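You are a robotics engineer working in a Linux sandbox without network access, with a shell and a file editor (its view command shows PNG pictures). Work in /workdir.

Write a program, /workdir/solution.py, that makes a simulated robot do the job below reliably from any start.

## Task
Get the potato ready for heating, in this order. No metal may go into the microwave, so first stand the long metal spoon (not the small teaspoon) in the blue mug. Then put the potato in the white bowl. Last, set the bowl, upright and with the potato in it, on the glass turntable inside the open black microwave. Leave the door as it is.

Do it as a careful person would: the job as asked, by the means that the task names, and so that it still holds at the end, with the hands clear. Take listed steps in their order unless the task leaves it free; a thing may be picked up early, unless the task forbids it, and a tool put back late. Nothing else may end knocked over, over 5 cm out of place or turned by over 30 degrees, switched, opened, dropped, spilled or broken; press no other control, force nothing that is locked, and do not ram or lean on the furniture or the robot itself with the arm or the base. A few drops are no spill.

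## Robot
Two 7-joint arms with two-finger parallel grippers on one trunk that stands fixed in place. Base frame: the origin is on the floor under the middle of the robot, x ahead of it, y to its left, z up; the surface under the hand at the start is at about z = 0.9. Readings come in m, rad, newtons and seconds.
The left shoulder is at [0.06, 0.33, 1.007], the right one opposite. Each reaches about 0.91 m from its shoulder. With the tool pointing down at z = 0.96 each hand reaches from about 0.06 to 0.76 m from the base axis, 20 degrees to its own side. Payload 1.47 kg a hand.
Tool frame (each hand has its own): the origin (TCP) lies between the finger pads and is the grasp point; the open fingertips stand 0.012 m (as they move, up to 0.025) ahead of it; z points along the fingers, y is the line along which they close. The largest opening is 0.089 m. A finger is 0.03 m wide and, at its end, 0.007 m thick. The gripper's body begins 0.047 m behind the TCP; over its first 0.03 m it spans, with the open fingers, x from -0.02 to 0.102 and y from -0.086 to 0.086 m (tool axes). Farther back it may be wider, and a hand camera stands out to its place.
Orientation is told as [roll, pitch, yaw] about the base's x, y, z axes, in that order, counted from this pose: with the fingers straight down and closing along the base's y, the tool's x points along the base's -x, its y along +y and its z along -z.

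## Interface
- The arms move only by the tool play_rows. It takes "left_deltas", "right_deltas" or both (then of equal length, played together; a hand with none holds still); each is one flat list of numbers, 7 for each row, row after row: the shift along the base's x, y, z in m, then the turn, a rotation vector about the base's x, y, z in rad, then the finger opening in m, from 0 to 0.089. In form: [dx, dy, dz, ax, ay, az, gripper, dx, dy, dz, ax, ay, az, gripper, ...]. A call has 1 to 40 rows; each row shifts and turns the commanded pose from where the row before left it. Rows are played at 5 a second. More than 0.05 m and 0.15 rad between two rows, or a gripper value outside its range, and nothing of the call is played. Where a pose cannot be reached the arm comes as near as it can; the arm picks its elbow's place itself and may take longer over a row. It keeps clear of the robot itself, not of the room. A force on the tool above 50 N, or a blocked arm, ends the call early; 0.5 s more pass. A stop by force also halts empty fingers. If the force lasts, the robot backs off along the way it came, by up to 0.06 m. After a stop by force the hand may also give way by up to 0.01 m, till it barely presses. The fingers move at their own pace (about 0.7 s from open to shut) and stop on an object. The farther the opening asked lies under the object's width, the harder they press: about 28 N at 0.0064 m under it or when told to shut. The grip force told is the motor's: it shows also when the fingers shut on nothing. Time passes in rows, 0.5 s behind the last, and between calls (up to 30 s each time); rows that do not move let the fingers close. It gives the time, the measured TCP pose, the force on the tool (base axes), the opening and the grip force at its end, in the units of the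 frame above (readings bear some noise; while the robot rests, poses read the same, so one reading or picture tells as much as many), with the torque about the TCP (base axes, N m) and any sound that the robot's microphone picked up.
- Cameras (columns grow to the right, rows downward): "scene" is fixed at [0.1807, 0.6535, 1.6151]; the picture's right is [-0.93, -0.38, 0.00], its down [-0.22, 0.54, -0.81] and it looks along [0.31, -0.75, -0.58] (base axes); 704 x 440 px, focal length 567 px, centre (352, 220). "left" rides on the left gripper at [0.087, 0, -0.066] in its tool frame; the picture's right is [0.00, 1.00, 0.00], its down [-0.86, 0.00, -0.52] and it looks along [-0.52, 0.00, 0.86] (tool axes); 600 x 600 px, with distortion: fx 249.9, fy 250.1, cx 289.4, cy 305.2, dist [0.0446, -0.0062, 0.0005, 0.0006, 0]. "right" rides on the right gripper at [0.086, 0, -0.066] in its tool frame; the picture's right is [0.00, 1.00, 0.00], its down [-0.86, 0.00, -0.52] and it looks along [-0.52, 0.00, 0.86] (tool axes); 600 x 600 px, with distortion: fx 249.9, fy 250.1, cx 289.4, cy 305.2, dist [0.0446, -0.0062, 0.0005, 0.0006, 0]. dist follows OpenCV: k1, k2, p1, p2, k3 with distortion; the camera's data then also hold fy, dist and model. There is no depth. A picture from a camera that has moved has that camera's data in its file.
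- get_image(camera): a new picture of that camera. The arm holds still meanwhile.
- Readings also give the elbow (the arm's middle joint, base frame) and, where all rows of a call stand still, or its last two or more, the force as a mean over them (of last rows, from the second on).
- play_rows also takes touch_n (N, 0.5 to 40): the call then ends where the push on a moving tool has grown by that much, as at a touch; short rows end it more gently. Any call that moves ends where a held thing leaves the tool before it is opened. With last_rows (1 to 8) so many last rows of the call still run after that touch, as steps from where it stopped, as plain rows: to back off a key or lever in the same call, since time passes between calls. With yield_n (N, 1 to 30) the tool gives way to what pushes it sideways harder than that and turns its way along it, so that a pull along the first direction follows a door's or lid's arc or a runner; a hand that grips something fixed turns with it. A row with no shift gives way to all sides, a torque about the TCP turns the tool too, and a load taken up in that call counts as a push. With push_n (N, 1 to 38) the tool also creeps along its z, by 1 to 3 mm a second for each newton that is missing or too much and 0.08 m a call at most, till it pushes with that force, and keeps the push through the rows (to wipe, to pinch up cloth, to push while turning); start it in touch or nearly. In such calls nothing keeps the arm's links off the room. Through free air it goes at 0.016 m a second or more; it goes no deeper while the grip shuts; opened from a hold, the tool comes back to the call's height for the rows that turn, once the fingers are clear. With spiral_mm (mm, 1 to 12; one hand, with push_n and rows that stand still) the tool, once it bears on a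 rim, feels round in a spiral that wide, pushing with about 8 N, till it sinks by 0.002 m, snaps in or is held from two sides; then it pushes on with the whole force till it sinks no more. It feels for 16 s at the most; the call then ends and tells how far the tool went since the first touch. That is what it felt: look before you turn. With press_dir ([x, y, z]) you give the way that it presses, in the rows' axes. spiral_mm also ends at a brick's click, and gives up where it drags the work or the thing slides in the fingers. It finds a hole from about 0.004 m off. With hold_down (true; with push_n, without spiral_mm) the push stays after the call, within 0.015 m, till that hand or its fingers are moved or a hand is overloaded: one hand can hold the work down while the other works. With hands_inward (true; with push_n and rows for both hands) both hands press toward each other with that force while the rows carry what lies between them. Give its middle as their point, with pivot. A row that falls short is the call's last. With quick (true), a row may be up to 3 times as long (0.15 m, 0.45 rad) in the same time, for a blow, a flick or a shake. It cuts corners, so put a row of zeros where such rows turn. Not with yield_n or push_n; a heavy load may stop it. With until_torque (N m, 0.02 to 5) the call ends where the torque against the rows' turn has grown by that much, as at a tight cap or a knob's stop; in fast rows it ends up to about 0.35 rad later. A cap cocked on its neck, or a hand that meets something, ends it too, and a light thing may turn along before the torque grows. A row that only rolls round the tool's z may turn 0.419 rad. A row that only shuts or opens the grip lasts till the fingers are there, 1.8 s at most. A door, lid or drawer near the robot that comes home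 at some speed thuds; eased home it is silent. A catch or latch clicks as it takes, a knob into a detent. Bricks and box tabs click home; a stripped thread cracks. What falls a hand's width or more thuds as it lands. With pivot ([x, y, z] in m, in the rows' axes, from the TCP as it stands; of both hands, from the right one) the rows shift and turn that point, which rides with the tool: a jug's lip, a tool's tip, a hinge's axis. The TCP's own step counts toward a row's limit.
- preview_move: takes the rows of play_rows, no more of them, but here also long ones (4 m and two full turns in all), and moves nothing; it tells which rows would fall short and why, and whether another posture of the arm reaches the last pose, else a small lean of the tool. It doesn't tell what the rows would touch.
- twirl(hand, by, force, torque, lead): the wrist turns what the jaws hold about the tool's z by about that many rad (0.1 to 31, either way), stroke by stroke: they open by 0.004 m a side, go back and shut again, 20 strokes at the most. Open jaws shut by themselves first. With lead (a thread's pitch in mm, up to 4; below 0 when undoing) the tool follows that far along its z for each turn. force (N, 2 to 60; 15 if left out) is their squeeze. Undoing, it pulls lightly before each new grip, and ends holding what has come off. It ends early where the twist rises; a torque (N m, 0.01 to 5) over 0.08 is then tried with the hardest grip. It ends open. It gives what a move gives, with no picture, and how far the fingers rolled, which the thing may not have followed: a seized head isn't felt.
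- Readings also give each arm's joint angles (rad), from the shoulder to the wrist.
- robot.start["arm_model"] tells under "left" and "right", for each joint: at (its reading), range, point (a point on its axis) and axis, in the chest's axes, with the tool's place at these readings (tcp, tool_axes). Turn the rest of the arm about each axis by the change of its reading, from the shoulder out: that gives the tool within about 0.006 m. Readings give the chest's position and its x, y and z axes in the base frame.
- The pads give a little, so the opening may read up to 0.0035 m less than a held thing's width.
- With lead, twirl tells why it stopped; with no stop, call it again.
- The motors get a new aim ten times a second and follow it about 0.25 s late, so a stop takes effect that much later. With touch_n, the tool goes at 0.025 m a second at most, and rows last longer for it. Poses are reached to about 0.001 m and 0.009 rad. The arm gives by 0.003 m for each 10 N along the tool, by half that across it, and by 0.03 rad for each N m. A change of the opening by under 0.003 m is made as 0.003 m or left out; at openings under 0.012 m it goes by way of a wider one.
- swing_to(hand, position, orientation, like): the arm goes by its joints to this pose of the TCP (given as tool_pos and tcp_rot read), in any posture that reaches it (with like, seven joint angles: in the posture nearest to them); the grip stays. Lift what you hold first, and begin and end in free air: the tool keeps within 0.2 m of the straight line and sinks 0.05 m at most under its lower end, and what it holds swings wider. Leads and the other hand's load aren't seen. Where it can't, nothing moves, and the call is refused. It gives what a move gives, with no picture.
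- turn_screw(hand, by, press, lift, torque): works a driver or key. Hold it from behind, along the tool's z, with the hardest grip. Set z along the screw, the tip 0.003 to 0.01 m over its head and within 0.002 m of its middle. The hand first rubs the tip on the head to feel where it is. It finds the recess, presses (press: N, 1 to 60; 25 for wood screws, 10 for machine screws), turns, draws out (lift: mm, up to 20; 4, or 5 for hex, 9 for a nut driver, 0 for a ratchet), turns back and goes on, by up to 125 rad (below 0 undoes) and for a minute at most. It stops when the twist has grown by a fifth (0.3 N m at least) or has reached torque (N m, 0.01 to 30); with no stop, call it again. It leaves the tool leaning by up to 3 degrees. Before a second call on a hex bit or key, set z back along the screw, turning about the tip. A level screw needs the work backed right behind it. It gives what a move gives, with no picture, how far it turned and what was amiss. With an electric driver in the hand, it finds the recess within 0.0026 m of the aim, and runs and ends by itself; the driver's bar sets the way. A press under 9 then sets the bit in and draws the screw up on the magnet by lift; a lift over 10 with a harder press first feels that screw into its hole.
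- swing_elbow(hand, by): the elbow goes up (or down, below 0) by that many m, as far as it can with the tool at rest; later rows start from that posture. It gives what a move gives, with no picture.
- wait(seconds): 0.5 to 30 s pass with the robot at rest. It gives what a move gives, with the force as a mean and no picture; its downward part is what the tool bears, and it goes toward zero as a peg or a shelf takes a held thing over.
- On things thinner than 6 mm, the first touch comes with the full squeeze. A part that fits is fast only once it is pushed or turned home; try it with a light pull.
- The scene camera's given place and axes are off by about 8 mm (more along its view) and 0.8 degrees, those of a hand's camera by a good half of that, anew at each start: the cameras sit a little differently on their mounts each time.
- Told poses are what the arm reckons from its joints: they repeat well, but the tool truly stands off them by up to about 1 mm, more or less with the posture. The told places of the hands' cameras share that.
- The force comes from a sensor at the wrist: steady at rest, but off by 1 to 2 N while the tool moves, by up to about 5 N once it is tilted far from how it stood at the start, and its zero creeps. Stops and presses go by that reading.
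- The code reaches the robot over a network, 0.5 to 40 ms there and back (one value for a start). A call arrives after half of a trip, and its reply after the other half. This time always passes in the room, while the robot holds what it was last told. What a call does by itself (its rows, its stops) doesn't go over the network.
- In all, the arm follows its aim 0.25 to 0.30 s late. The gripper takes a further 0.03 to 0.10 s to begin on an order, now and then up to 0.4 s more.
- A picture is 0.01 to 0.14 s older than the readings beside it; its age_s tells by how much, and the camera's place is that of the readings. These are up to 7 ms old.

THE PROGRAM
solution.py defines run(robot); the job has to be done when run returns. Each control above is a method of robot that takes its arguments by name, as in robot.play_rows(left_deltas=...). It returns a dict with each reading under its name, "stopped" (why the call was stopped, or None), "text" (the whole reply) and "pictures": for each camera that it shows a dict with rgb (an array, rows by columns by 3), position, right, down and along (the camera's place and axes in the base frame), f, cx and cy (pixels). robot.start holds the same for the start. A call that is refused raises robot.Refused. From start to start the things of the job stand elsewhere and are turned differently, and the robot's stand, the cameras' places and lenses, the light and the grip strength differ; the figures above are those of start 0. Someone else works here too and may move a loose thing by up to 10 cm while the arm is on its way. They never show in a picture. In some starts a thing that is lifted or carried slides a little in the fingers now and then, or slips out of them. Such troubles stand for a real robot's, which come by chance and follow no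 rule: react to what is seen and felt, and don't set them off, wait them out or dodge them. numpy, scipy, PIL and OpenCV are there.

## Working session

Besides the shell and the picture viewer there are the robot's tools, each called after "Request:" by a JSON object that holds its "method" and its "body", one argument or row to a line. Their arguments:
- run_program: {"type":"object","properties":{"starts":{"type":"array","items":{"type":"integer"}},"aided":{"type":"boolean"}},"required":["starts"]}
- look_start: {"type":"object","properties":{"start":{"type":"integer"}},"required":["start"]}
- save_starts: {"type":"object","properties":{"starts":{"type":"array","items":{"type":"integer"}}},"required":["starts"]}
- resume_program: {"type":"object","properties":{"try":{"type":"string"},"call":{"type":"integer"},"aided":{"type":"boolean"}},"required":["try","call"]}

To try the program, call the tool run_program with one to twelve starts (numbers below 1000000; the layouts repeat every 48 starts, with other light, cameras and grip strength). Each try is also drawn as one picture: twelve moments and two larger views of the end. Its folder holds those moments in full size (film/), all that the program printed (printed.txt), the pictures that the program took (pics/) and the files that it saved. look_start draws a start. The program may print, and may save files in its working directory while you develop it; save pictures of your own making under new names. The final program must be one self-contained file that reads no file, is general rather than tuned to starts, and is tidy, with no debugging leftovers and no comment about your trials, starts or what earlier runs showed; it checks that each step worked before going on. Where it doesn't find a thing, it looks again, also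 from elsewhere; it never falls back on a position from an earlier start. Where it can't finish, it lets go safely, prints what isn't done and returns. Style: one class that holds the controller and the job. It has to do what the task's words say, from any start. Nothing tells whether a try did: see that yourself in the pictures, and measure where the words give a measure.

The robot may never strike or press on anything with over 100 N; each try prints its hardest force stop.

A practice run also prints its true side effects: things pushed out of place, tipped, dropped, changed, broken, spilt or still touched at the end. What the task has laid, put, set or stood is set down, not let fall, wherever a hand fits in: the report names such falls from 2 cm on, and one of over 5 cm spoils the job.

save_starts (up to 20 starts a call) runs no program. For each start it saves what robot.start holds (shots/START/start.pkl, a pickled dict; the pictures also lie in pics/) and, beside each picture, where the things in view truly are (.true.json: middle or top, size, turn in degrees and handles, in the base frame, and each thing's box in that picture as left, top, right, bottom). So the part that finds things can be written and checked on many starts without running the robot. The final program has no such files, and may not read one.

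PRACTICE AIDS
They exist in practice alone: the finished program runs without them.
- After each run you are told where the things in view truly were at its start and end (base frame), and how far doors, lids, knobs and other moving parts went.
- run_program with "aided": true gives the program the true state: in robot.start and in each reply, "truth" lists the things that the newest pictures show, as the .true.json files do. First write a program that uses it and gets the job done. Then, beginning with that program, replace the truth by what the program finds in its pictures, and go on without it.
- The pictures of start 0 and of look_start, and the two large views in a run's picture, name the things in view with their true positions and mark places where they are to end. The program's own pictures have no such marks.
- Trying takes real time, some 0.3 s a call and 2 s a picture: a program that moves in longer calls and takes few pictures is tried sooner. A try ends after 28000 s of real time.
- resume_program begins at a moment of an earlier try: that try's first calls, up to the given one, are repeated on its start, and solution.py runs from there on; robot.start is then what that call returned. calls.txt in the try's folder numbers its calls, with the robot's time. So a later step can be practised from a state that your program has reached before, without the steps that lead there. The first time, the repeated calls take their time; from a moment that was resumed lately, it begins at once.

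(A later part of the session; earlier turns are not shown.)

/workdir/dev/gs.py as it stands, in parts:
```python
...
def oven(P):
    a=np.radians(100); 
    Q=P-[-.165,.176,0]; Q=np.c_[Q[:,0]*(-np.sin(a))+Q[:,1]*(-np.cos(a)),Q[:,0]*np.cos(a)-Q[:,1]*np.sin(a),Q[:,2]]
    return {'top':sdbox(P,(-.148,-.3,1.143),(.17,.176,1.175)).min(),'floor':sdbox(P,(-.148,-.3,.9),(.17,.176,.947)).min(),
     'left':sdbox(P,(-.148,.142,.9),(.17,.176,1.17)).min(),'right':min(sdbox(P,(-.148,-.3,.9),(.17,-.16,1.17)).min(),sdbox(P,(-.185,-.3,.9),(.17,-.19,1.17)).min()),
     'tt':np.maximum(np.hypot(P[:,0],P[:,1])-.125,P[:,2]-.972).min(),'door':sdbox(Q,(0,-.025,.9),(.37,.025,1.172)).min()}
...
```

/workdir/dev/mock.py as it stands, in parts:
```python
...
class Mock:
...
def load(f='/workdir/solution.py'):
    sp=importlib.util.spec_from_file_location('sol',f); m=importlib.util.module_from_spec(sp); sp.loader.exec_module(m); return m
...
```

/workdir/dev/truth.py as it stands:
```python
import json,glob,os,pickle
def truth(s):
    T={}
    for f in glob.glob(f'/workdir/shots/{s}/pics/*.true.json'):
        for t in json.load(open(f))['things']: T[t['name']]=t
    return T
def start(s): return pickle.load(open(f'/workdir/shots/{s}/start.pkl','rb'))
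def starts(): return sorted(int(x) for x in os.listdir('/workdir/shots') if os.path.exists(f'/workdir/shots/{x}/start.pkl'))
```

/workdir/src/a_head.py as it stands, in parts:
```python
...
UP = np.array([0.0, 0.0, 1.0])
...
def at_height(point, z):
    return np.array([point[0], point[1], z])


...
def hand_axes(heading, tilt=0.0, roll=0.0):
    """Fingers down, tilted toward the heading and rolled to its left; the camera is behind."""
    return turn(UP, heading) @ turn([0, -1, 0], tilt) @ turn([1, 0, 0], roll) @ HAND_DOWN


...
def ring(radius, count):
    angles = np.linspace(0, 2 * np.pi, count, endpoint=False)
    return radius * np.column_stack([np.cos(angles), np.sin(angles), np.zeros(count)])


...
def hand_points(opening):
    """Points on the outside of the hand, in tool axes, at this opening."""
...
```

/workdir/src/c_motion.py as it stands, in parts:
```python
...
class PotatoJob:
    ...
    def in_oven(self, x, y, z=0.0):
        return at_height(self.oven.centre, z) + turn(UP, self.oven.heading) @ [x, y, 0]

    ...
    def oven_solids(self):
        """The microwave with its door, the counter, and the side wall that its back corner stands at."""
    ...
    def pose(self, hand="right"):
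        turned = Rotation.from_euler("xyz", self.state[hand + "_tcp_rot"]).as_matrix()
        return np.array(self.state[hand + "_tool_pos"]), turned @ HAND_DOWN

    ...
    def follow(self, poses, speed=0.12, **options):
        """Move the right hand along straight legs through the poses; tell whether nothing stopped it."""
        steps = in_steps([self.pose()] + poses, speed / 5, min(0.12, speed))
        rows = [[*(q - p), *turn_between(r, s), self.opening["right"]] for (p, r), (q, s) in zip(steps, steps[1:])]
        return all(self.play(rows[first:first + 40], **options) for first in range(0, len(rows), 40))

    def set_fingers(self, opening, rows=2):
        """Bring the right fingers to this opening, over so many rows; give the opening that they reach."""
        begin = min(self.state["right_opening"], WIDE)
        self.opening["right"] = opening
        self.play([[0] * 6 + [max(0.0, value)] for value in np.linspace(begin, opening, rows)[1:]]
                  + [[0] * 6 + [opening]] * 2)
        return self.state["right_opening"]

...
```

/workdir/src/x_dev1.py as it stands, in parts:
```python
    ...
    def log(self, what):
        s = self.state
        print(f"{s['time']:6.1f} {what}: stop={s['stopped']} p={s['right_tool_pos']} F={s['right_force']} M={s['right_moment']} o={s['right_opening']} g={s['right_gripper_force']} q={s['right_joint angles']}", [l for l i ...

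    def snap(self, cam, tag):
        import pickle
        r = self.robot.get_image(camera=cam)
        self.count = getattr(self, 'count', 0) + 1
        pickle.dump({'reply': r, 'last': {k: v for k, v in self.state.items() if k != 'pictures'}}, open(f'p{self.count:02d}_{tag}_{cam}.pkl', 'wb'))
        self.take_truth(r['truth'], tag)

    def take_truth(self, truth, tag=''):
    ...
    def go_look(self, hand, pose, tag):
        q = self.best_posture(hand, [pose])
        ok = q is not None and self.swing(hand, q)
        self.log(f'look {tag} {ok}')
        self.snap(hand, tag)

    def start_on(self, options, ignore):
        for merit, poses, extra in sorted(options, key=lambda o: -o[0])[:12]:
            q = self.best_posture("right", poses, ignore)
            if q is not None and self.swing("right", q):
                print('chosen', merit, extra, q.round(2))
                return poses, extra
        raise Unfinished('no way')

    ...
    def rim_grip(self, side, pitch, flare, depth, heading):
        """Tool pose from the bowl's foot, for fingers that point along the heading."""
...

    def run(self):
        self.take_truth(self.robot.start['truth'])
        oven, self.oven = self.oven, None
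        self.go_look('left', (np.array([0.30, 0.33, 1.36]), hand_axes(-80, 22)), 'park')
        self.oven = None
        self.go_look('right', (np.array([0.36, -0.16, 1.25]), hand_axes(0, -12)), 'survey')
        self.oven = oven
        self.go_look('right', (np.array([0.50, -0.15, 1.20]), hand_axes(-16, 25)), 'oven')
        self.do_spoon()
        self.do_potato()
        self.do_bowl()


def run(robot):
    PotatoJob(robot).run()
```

View /workdir/pics/m1.png

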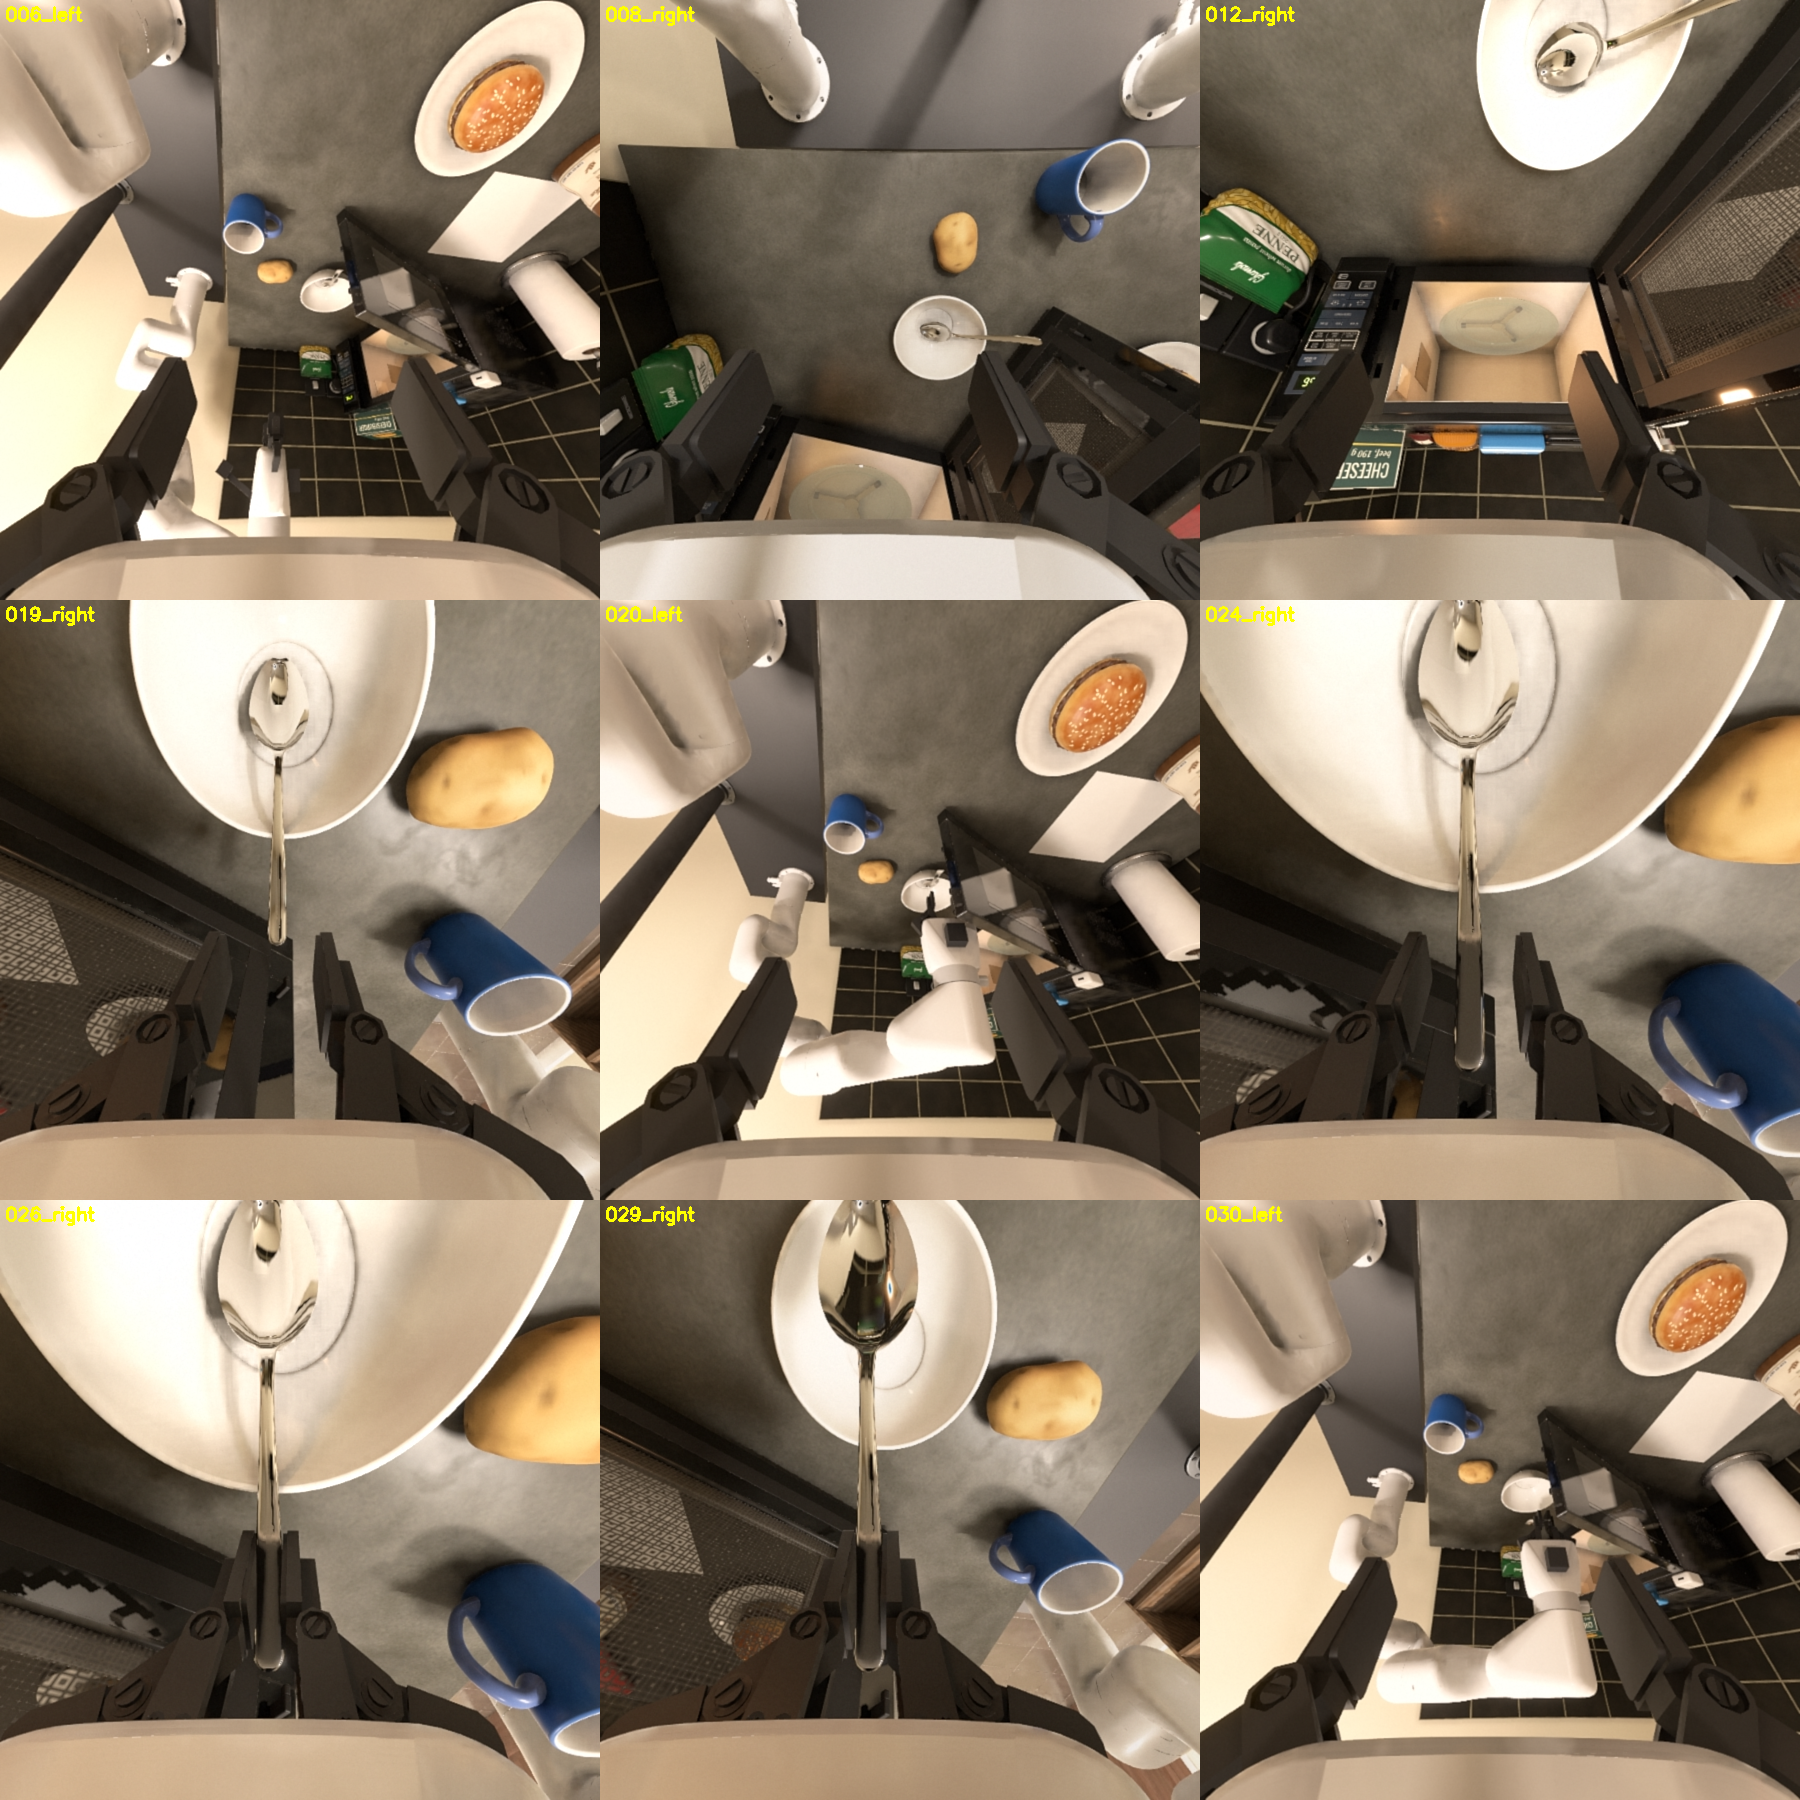

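View /workdir/pics/m2.png

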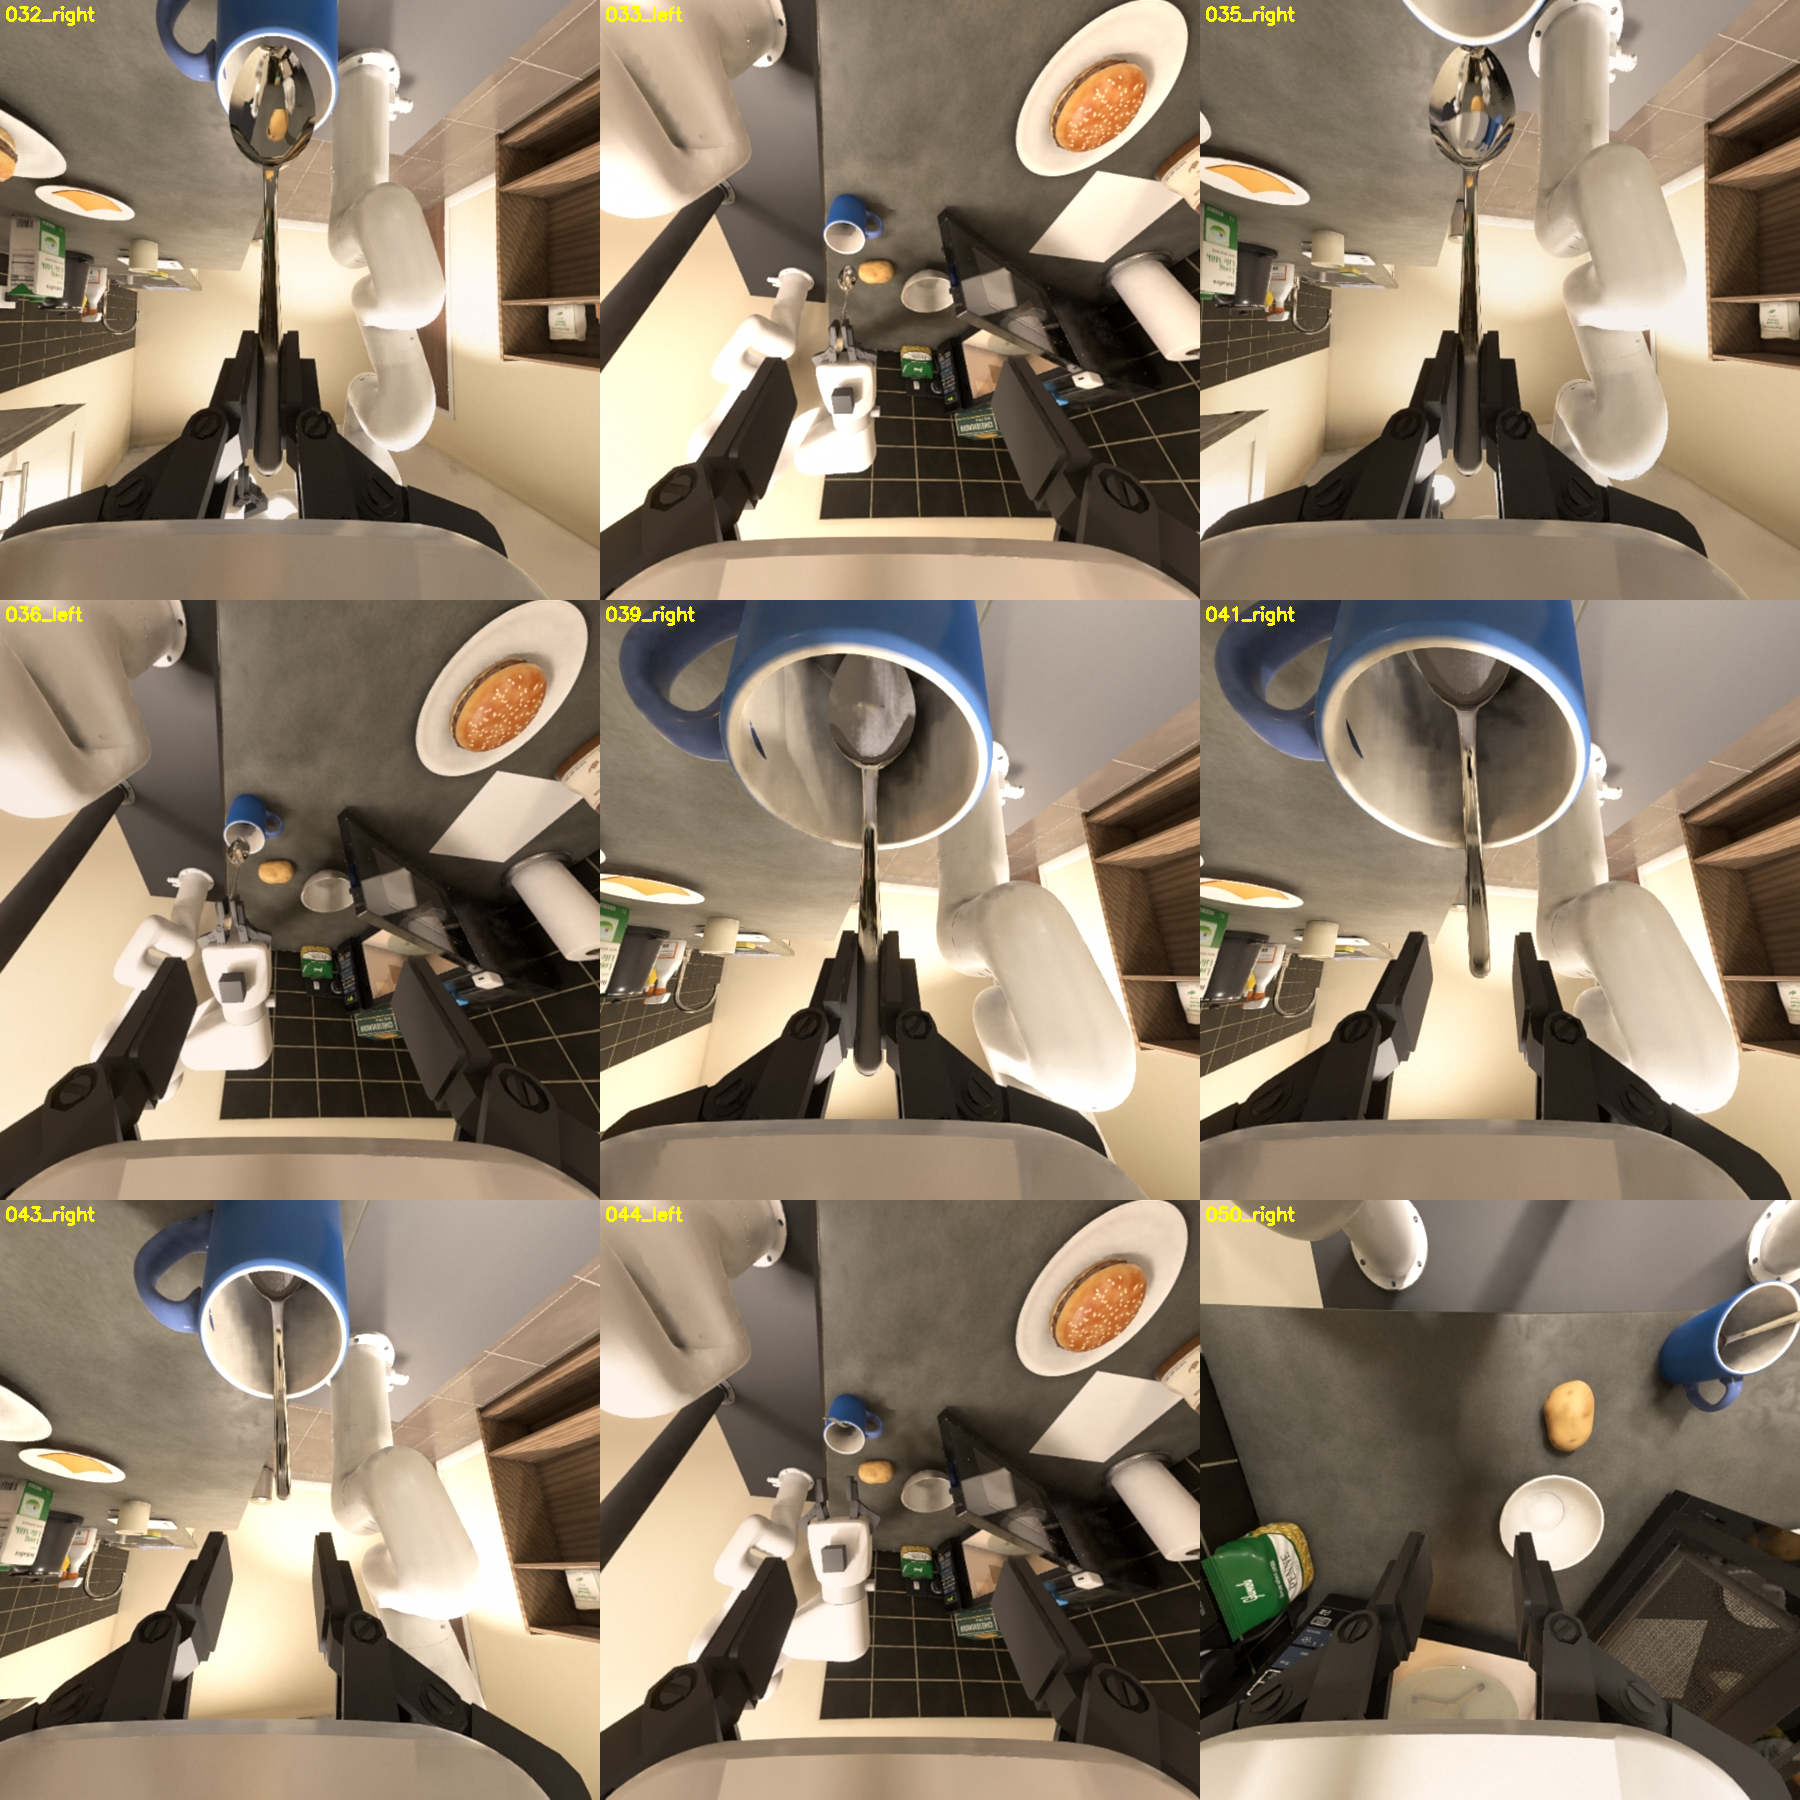

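View /workdir/pics/m3.png

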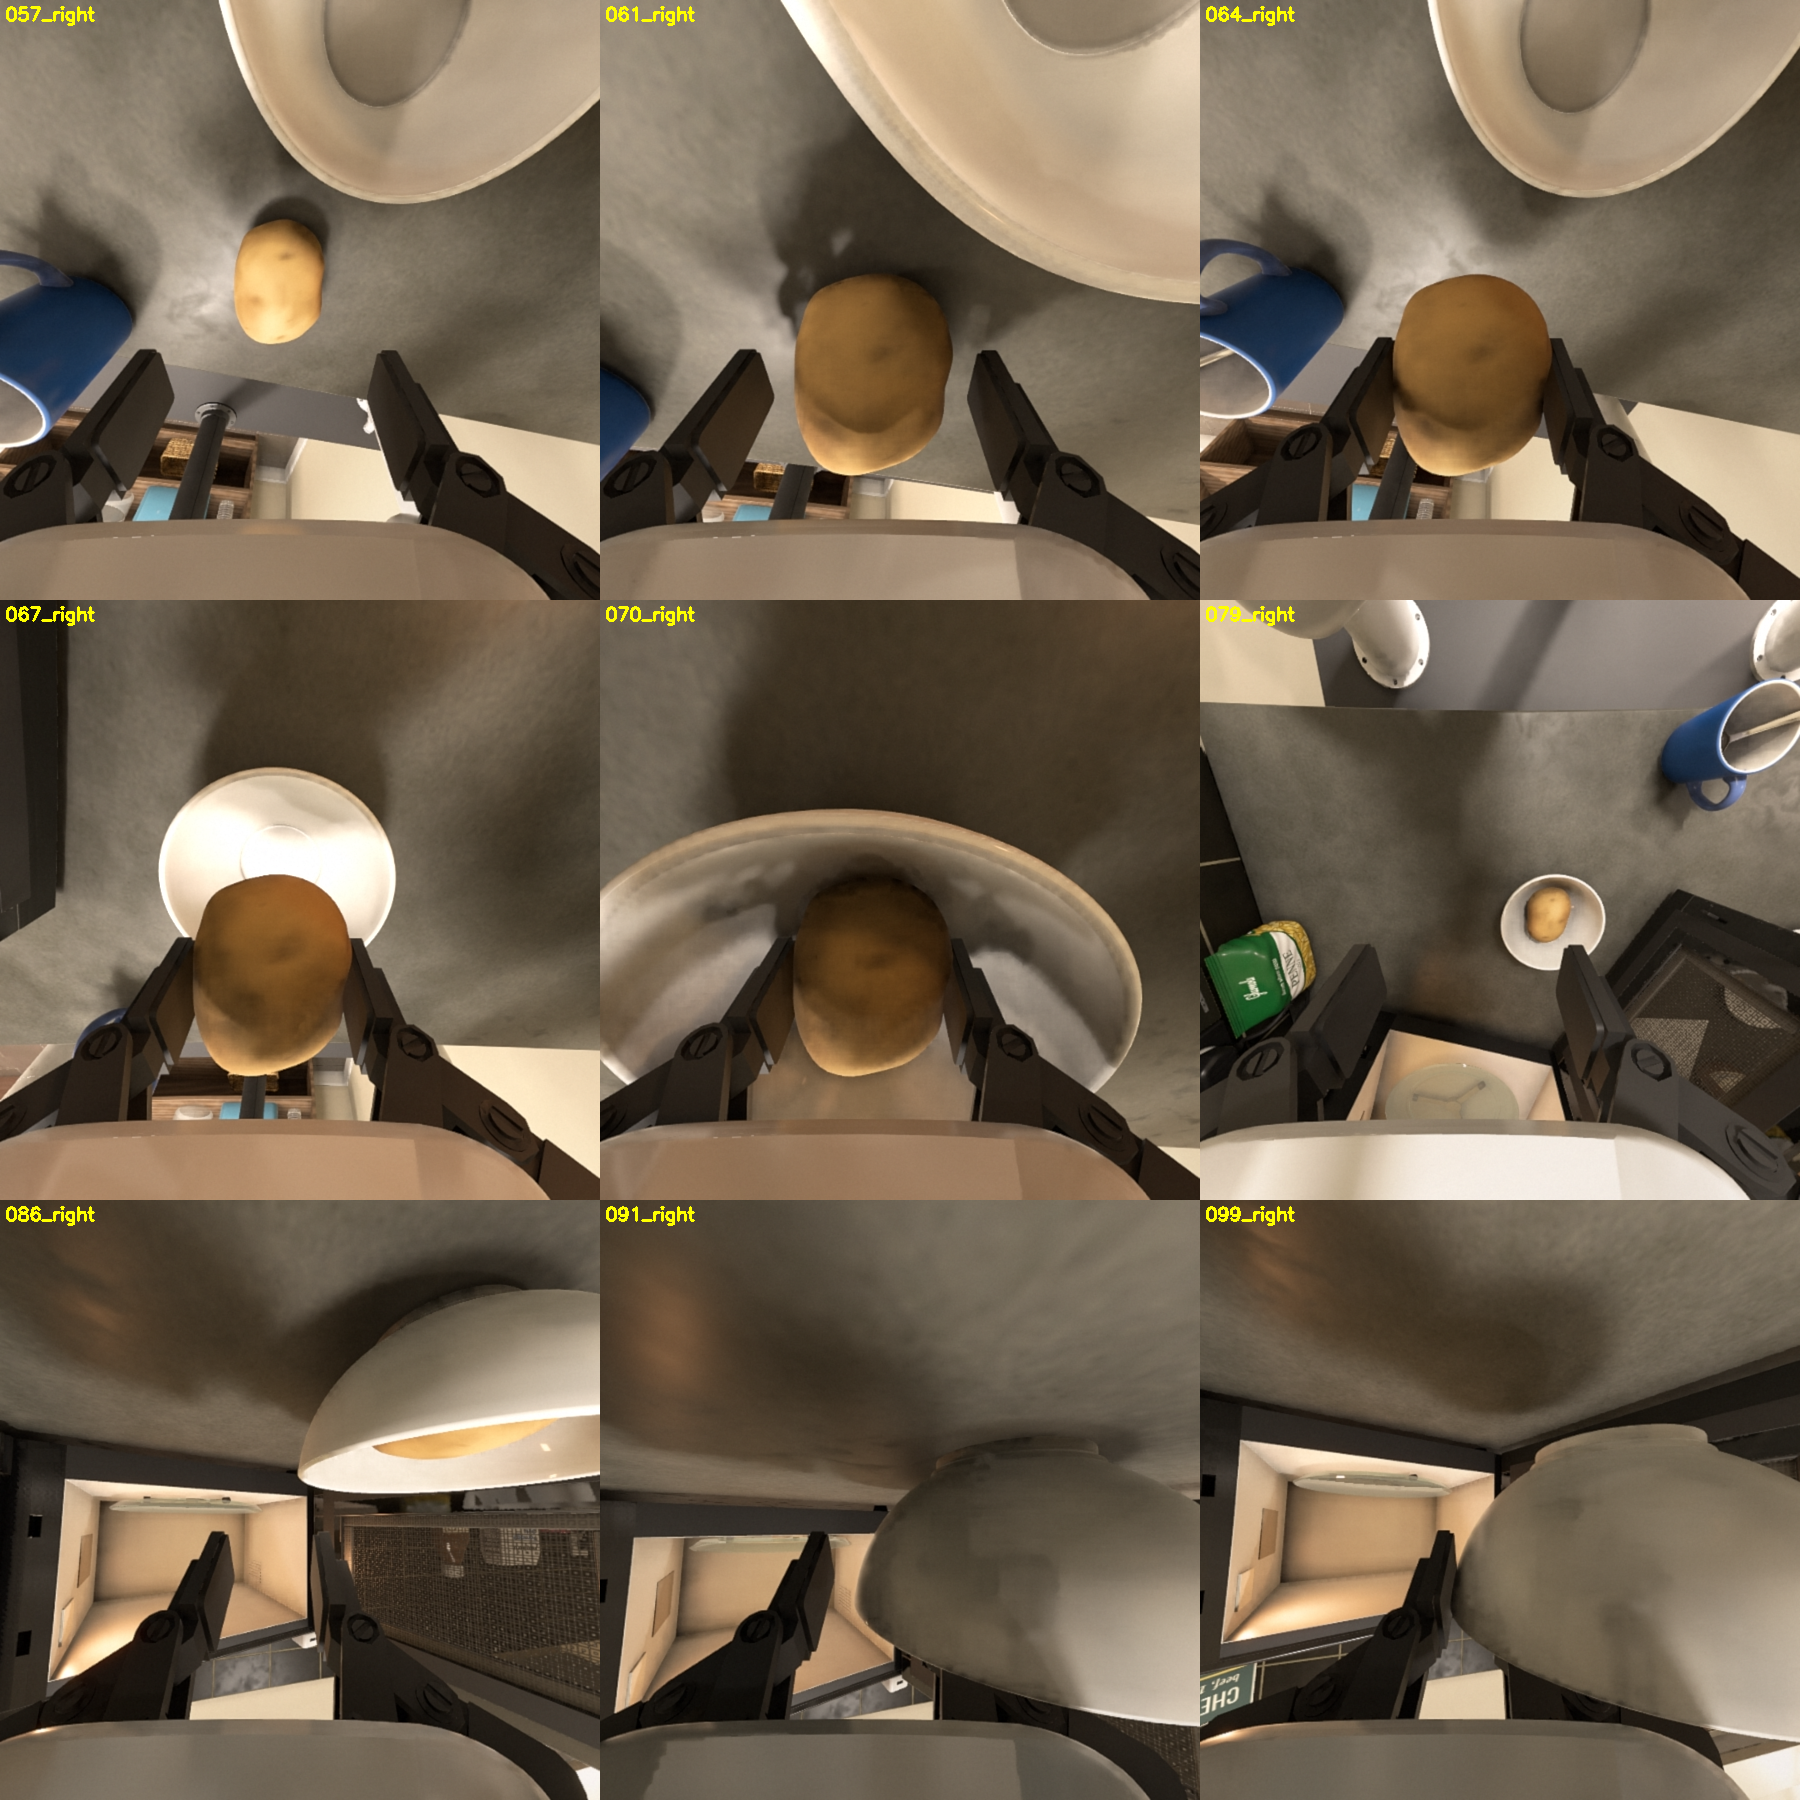

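```bash
cd /workdir/dev; cat > gs2.py <<'EOF'
from mock import *
m=load(); from scipy import optimize
J=m.PotatoJob(Mock(0)); J.take_truth(J.robot.T)
J.bowl=J.mug=J.potato=J.spoon=None
S=J.oven_solids(); UP=m.UP
H=np.vstack([m.hand_points(0.016),m.hand_points(0.036)]+[m.ring(0.04,14)-z*UP for z in (0.22,0.24,0.26)])
def placed(side,pitch,depth,x):
    h,dx,dy,tx,ty=x
    p,r,w=J.rim_grip(side,pitch,19,depth,J.oven.heading+h)
    t=Ro.from_rotvec(np.radians([tx,ty,0])).as_matrix()
    tilt=np.hypot(tx,ty)
    foot=J.in_oven(dx,dy,m.TURNTABLE+0.032*np.sin(np.radians(tilt)))
    return foot+t@p,t@r
def gaps(side,pitch,depth,x,lift=0.010):
    p,r=placed(side,pitch,depth,x); P=H@r.T+p
    return {k:min(s(P).min(),s(P+lift*UP).min()) for k,s in S.items()}
for side in (1,-1):
  for pitch in (33,36):
    p,r,w=J.rim_grip(side,pitch,19,0.010,0); low=(H@r.T+p)[:,2].min()
    for rho in (0.0,0.015,0.03):
      for mt in (0.01,5,10):
        def f(x):
            pen=max(0,np.hypot(x[1],x[2])-rho)*5+max(0,np.hypot(x[3],x[4])-mt)*0.01
            return -min(gaps(side,pitch,0.010,x).values())+pen
        best=min((optimize.minimize(f,[side*h,-rho*.7,0,0,0],method='Nelder-Mead',options=dict(initial_simplex=np.array([side*h,-rho*.7,0,0,0])+np.vstack([np.zeros(5),np.diag([10,.01,.01,3,3])]),maxfev=400)) for h in (30,50)),key=lambda o:o.fun)
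        g=gaps(side,pitch,0.010,best.x)
        print(side,pitch,'low %.3f'%low,'rho',rho,'mt',mt,'gap %.4f'%-best.fun,best.x.round(3),{k:round(v,3) for k,v in g.items() if v<0.03})
EOF
python3 gs2.py 2>&1 | grep -v truth | sed 's/np.float64//g'
```

```text
1 33 low 0.007 rho 0.0 mt 0.01 gap -0.0039 [ 1.5953e+01  0.0000e+00  0.0000e+00 -5.0000e-03 -9.0000e-03] {'oven floor': (0.025), 'oven roof': (-0.004), 'oven left': (0.027), 'turntable': (0.009)}
1 33 low 0.007 rho 0.0 mt 5 gap 0.0033 [43.669  0.    -0.    -0.094 -4.999] {'oven floor': (0.014), 'oven roof': (0.003), 'turntable': (0.009)}
1 33 low 0.007 rho 0.0 mt 10 gap 0.0085 [40.528 -0.    -0.    -2.67  -8.024] {'oven floor': (0.009), 'oven roof': (0.009), 'turntable': (0.009)}
1 33 low 0.007 rho 0.015 mt 0.01 gap -0.0039 [ 1.3883e+01 -2.0000e-03  1.0000e-02 -5.0000e-03 -9.0000e-03] {'oven floor': (0.025), 'oven roof': (-0.004), 'oven left': (0.015), 'turntable': (0.013)}
1 33 low 0.007 rho 0.015 mt 5 gap 0.0033 [ 4.7277e+01 -3.0000e-03  2.0000e-03  2.2100e-01 -4.9950e+00] {'oven floor': (0.014), 'oven roof': (0.003), 'turntable': (0.011)}
1 33 low 0.007 rho 0.015 mt 10 gap 0.0092 [ 3.8581e+01 -9.0000e-03  1.2000e-02 -2.8240e+00 -8.3510e+00] {'oven floor': (0.009), 'oven roof': (0.009), 'turntable': (0.015)}
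1 33 low 0.007 rho 0.03 mt 0.01 gap -0.0039 [ 1.3824e+01 -1.2000e-02  9.0000e-03 -5.0000e-03 -9.0000e-03] {'oven floor': (0.025), 'oven roof': (-0.004), 'oven left': (0.015), 'turntable': (0.023)}
1 33 low 0.007 rho 0.03 mt 5 gap 0.0033 [ 4.7185e+01 -1.5000e-02  5.0000e-03  2.1300e-01 -4.9950e+00] {'oven floor': (0.015), 'oven roof': (0.003), 'turntable': (0.021)}
1 33 low 0.007 rho 0.03 mt 10 gap 0.0110 [ 4.291e+01 -2.300e-02  1.900e-02 -5.592e+00 -8.290e+00] {'oven floor': (0.012), 'oven roof': (0.011), 'turntable': (0.02)}
1 36 low 0.012 rho 0.0 mt 0.01 gap -0.0079 [ 3.1737e+01 -0.0000e+00  0.0000e+00 -1.0000e-03 -1.0000e-02] {'oven roof': (-0.008), 'turntable': (0.014)}
1 36 low 0.012 rho 0.0 mt 5 gap -0.0007 [43.716 -0.    -0.    -0.202 -4.996] {'oven floor': (0.02), 'oven roof': (-0.001), 'turntable': (0.013)}
1 36 low 0.012 rho 0.0 mt 10 gap 0.0075 [40.942 -0.     0.    -0.807 -9.967] {'oven floor': (0.01), 'oven roof': (0.007), 'turntable': (0.013)}
1 36 low 0.012 rho 0.015 mt 0.01 gap -0.0077 [ 2.3737e+01 -5.0000e-03  8.0000e-03 -4.0000e-03 -9.0000e-03] {'oven roof': (-0.008), 'turntable': (0.019)}
1 36 low 0.012 rho 0.015 mt 5 gap -0.0007 [ 2.7856e+01  3.0000e-03  6.0000e-03 -1.5250e+00 -4.7620e+00] {'oven floor': (0.02), 'oven roof': (-0.001), 'turntable': (0.01)}
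1 36 low 0.012 rho 0.015 mt 10 gap 0.0075 [ 4.8757e+01 -1.1000e-02  2.0000e-03  5.4800e-01 -9.9850e+00] {'oven floor': (0.01), 'oven roof': (0.007), 'turntable': (0.022)}
1 36 low 0.012 rho 0.03 mt 0.01 gap -0.0077 [ 4.9372e+01 -2.1000e-02  1.0000e-02  1.0000e-03 -1.0000e-02] {'oven roof': (-0.008), 'turntable': (0.028)}
1 36 low 0.012 rho 0.03 mt 5 gap -0.0007 [ 3.5467e+01 -5.0000e-03  2.0000e-03 -8.8100e-01 -4.9220e+00] {'oven floor': (0.021), 'oven roof': (-0.001), 'turntable': (0.017)}
1 36 low 0.012 rho 0.03 mt 10 gap 0.0075 [ 4.2425e+01 -0.0000e+00  6.0000e-03 -5.5600e-01 -9.9850e+00] {'oven floor': (0.01), 'oven roof': (0.007), 'turntable': (0.011)}
-1 33 low 0.007 rho 0.0 mt 0.01 gap -0.0039 [-3.8764e+01  0.0000e+00 -0.0000e+00 -5.0000e-03 -9.0000e-03] {'oven floor': (0.025), 'oven roof': (-0.004), 'turntable': (0.009)}
-1 33 low 0.007 rho 0.0 mt 5 gap 0.0033 [-30.373  -0.     -0.     -1.496  -4.771] {'oven floor': (0.015), 'oven roof': (0.003), 'turntable': (0.009)}
-1 33 low 0.007 rho 0.0 mt 10 gap 0.0083 [-12.715  -0.     -0.     -2.335  -8.035] {'oven floor': (0.008), 'oven roof': (0.008), 'turntable': (0.009)}
-1 33 low 0.007 rho 0.015 mt 0.01 gap -0.0039 [-4.047e+01 -1.000e-02 -2.000e-03 -5.000e-03 -9.000e-03] {'oven floor': (0.025), 'oven roof': (-0.004), 'turntable': (0.018)}
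-1 33 low 0.007 rho 0.015 mt 5 gap 0.0033 [-1.8596e+01 -1.0000e-03 -1.0000e-03 -5.1000e-01 -4.9740e+00] {'oven floor': (0.015), 'oven roof': (0.003), 'turntable': (0.01)}
-1 33 low 0.007 rho 0.015 mt 10 gap 0.0090 [-2.7013e+01 -9.0000e-03 -1.2000e-02 -1.1090e+00 -8.4220e+00] {'oven floor': (0.009), 'oven roof': (0.009), 'turntable': (0.017)}
-1 33 low 0.007 rho 0.03 mt 0.01 gap -0.0039 [-4.0465e+01 -2.3000e-02  0.0000e+00 -5.0000e-03 -9.0000e-03] {'oven floor': (0.025), 'oven roof': (-0.004), 'turntable': (0.029)}
-1 33 low 0.007 rho 0.03 mt 5 gap 0.0033 [-1.9713e+01 -5.0000e-03  2.0000e-03 -6.0700e-01 -4.9630e+00] {'oven floor': (0.015), 'oven roof': (0.003), 'turntable': (0.014)}
-1 33 low 0.007 rho 0.03 mt 10 gap 0.0163 [-2.3355e+01 -3.0000e-02  4.0000e-03  2.0830e+00 -9.7810e+00] {'oven floor': (0.016), 'oven roof': (0.016), 'turntable': (0.021)}
-1 36 low 0.012 rho 0.0 mt 0.01 gap -0.0079 [-3.7737e+01  0.0000e+00  0.0000e+00 -5.0000e-03 -8.0000e-03] {'oven roof': (-0.008), 'turntable': (0.014)}
-1 36 low 0.012 rho 0.0 mt 5 gap -0.0007 [-42.92    0.      0.     -2.437  -4.366] {'oven floor': (0.02), 'oven roof': (-0.001), 'turntable': (0.013), 'door': (0.022)}
-1 36 low 0.012 rho 0.0 mt 10 gap 0.0075 [-27.719   0.      0.     -2.44   -9.698] {'oven floor': (0.01), 'oven roof': (0.007), 'turntable': (0.013)}
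-1 36 low 0.012 rho 0.015 mt 0.01 gap -0.0077 [-3.2837e+01 -4.0000e-03  8.0000e-03 -3.0000e-03 -9.0000e-03] {'oven roof': (-0.008), 'turntable': (0.019)}
-1 36 low 0.012 rho 0.015 mt 5 gap -0.0007 [-3.2257e+01  4.0000e-03  1.1000e-02 -1.5980e+00 -4.7380e+00] {'oven floor': (0.02), 'oven roof': (-0.001), 'turntable': (0.011)}
-1 36 low 0.012 rho 0.015 mt 10 gap 0.0075 [-2.2269e+01  4.0000e-03  1.1000e-02 -1.5050e+00 -9.8860e+00] {'oven floor': (0.01), 'oven roof': (0.007), 'turntable': (0.009)}
-1 36 low 0.012 rho 0.03 mt 0.01 gap -0.0077 [-3.8737e+01 -1.4000e-02  7.0000e-03 -4.0000e-03 -9.0000e-03] {'oven roof': (-0.008), 'turntable': (0.028)}
-1 36 low 0.012 rho 0.03 mt 5 gap -0.0007 [-2.0164e+01 -5.0000e-03  2.0000e-03 -5.7000e-01 -4.9670e+00] {'oven floor': (0.02), 'oven roof': (-0.001), 'turntable': (0.018)}
-1 36 low 0.012 rho 0.03 mt 10 gap 0.0136 [-2.4805e+01 -3.0000e-02  4.0000e-03 -1.4150e+00 -9.8990e+00] {'oven floor': (0.021), 'oven roof': (0.014), 'turntable': (0.024)}
```

```bash
cd /workdir/src; python3 - <<'EOF'
s=open('x_dev1.py').read()
i=s.index('    def run(self):')
s=s[:i]+'''    def run(self):
        self.take_truth(self.robot.start['truth'])
        self.go_look('left', (np.array([0.30, 0.33, 1.36]), hand_axes(-80, 22)), 'park')
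        self.set_fingers(0.016)
        H = hand_points(0.016)
        def at(h, pitch, dx, z, flare=19):
            p, r, w = self.rim_grip(1, pitch, flare, 0.01, self.oven.heading + h)
            return at_height(self.in_oven(dx, 0) + p, z), r
        front = at(40, 30, -0.16, 1.025)
        poses, _ = self.start_on([(0, [front, at(40, 30, 0.0, 1.02)], 0)], [])
        self.log('front')
        for h, pitch, dx in ((40, 30, -0.06), (40, 30, -0.03), (40, 30, 0.0), (40, 38, 0.0), (40, 38, -0.03), (40, 38, -0.06), (20, 38, -0.03), (20, 30, -0.03), (40, 22, -0.03)):
            z0 = 1.014 if pitch > 35 else 1.024
            ok = self.follow([at(h, pitch, dx, z0)], touch_n=4)
            if not ok: self.log('bump on the way')
            self.follow([at(h, pitch, dx, z0 + 0.07)], 0.012, touch_n=2)
            p, r = self.pose()
            P = H @ r.T + p
            S = self.oven_solids()
            print((h, pitch, dx), 'UP', p.round(4), 'roof gap', S['oven roof'](P).min().round(4), H[S['oven roof'](P).argmin()].round(3), 'F', self.state['right_force'], 'M', self.state['right_moment'], self.state['stopped'] is not None)
            self.snap('left', 'up')
            self.follow([at(h, pitch, dx, z0)], 0.05)
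            self.follow([at(h, pitch, dx, z0 - 0.04)], 0.012, touch_n=2)
            p, r = self.pose()
            P = H @ r.T + p
            print((h, pitch, dx), 'DOWN', p.round(4), {k: (S[k](P).min().round(4), H[S[k](P).argmin()].round(3)) for k in ('oven floor', 'turntable')}, 'F', self.state['right_force'], 'M', self.state['right_moment'], self.state['stopped'] is not None)
            self.follow([at(h, pitch, dx, z0)], 0.05)
        self.follow([front], 0.05)


def run(robot):
    PotatoJob(robot).run()
'''
open('x_probe.py','w').write(s)
EOF
cat a_head.py c_motion.py x_probe.py > ../solution.py; cd ../dev; python3 mock.py 0 | cut -c1-200 | head -20
```

```text
      truth  spoon ([0.475, -0.014, 0.959], -81.0, 33) [0.9, 1.018]
      truth  mug ([0.269, 0.11, 0.947], 8.0, 0) [0.9, 0.995]
      truth  potato ([0.332, -0.047, 0.926], -166.0, 0) [0.9, 0.953]
      truth  cereal bowl ([0.48, -0.07, 0.934], -90.0, 0) [0.9, 0.968]
   6.0 look park True: stop=None p=[0.3528, -0.1702, 1.2686] F=[0, 0, 0] M=[0, 0, 0] o=0.089 g=0 q=[1.093, -0.288, -0.418, 1.398, -0.128, 2.005, -2.505] ['']Traceback (most recent call last):
  File "/workdir/dev/mock.py", line 31, in <module>
    t=time.time(); m.run(Mock(int(n))); print('cpu',time.time()-t)
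                   ~~~~~^^^^^^^^^^^^^^
  File "/workdir/solution.py", line 677, in run
    PotatoJob(robot).run()
    ~~~~~~~~~~~~~~~~~~~~^^
  File "/workdir/solution.py", line 655, in run
    poses, _ = self.start_on([(0, [front, at(40, 30, 0.0, 1.02)], 0)], [])
               ~~~~~~~~~~~~~^^^^^^^^^^^^^^^^^^^^^^^^^^^^^^^^^^^^^^^^^^^^^^
  File "/workdir/solution.py", line 533, in start_on
    raise Unfinished('no way')
sol.Unfinished: no way
```

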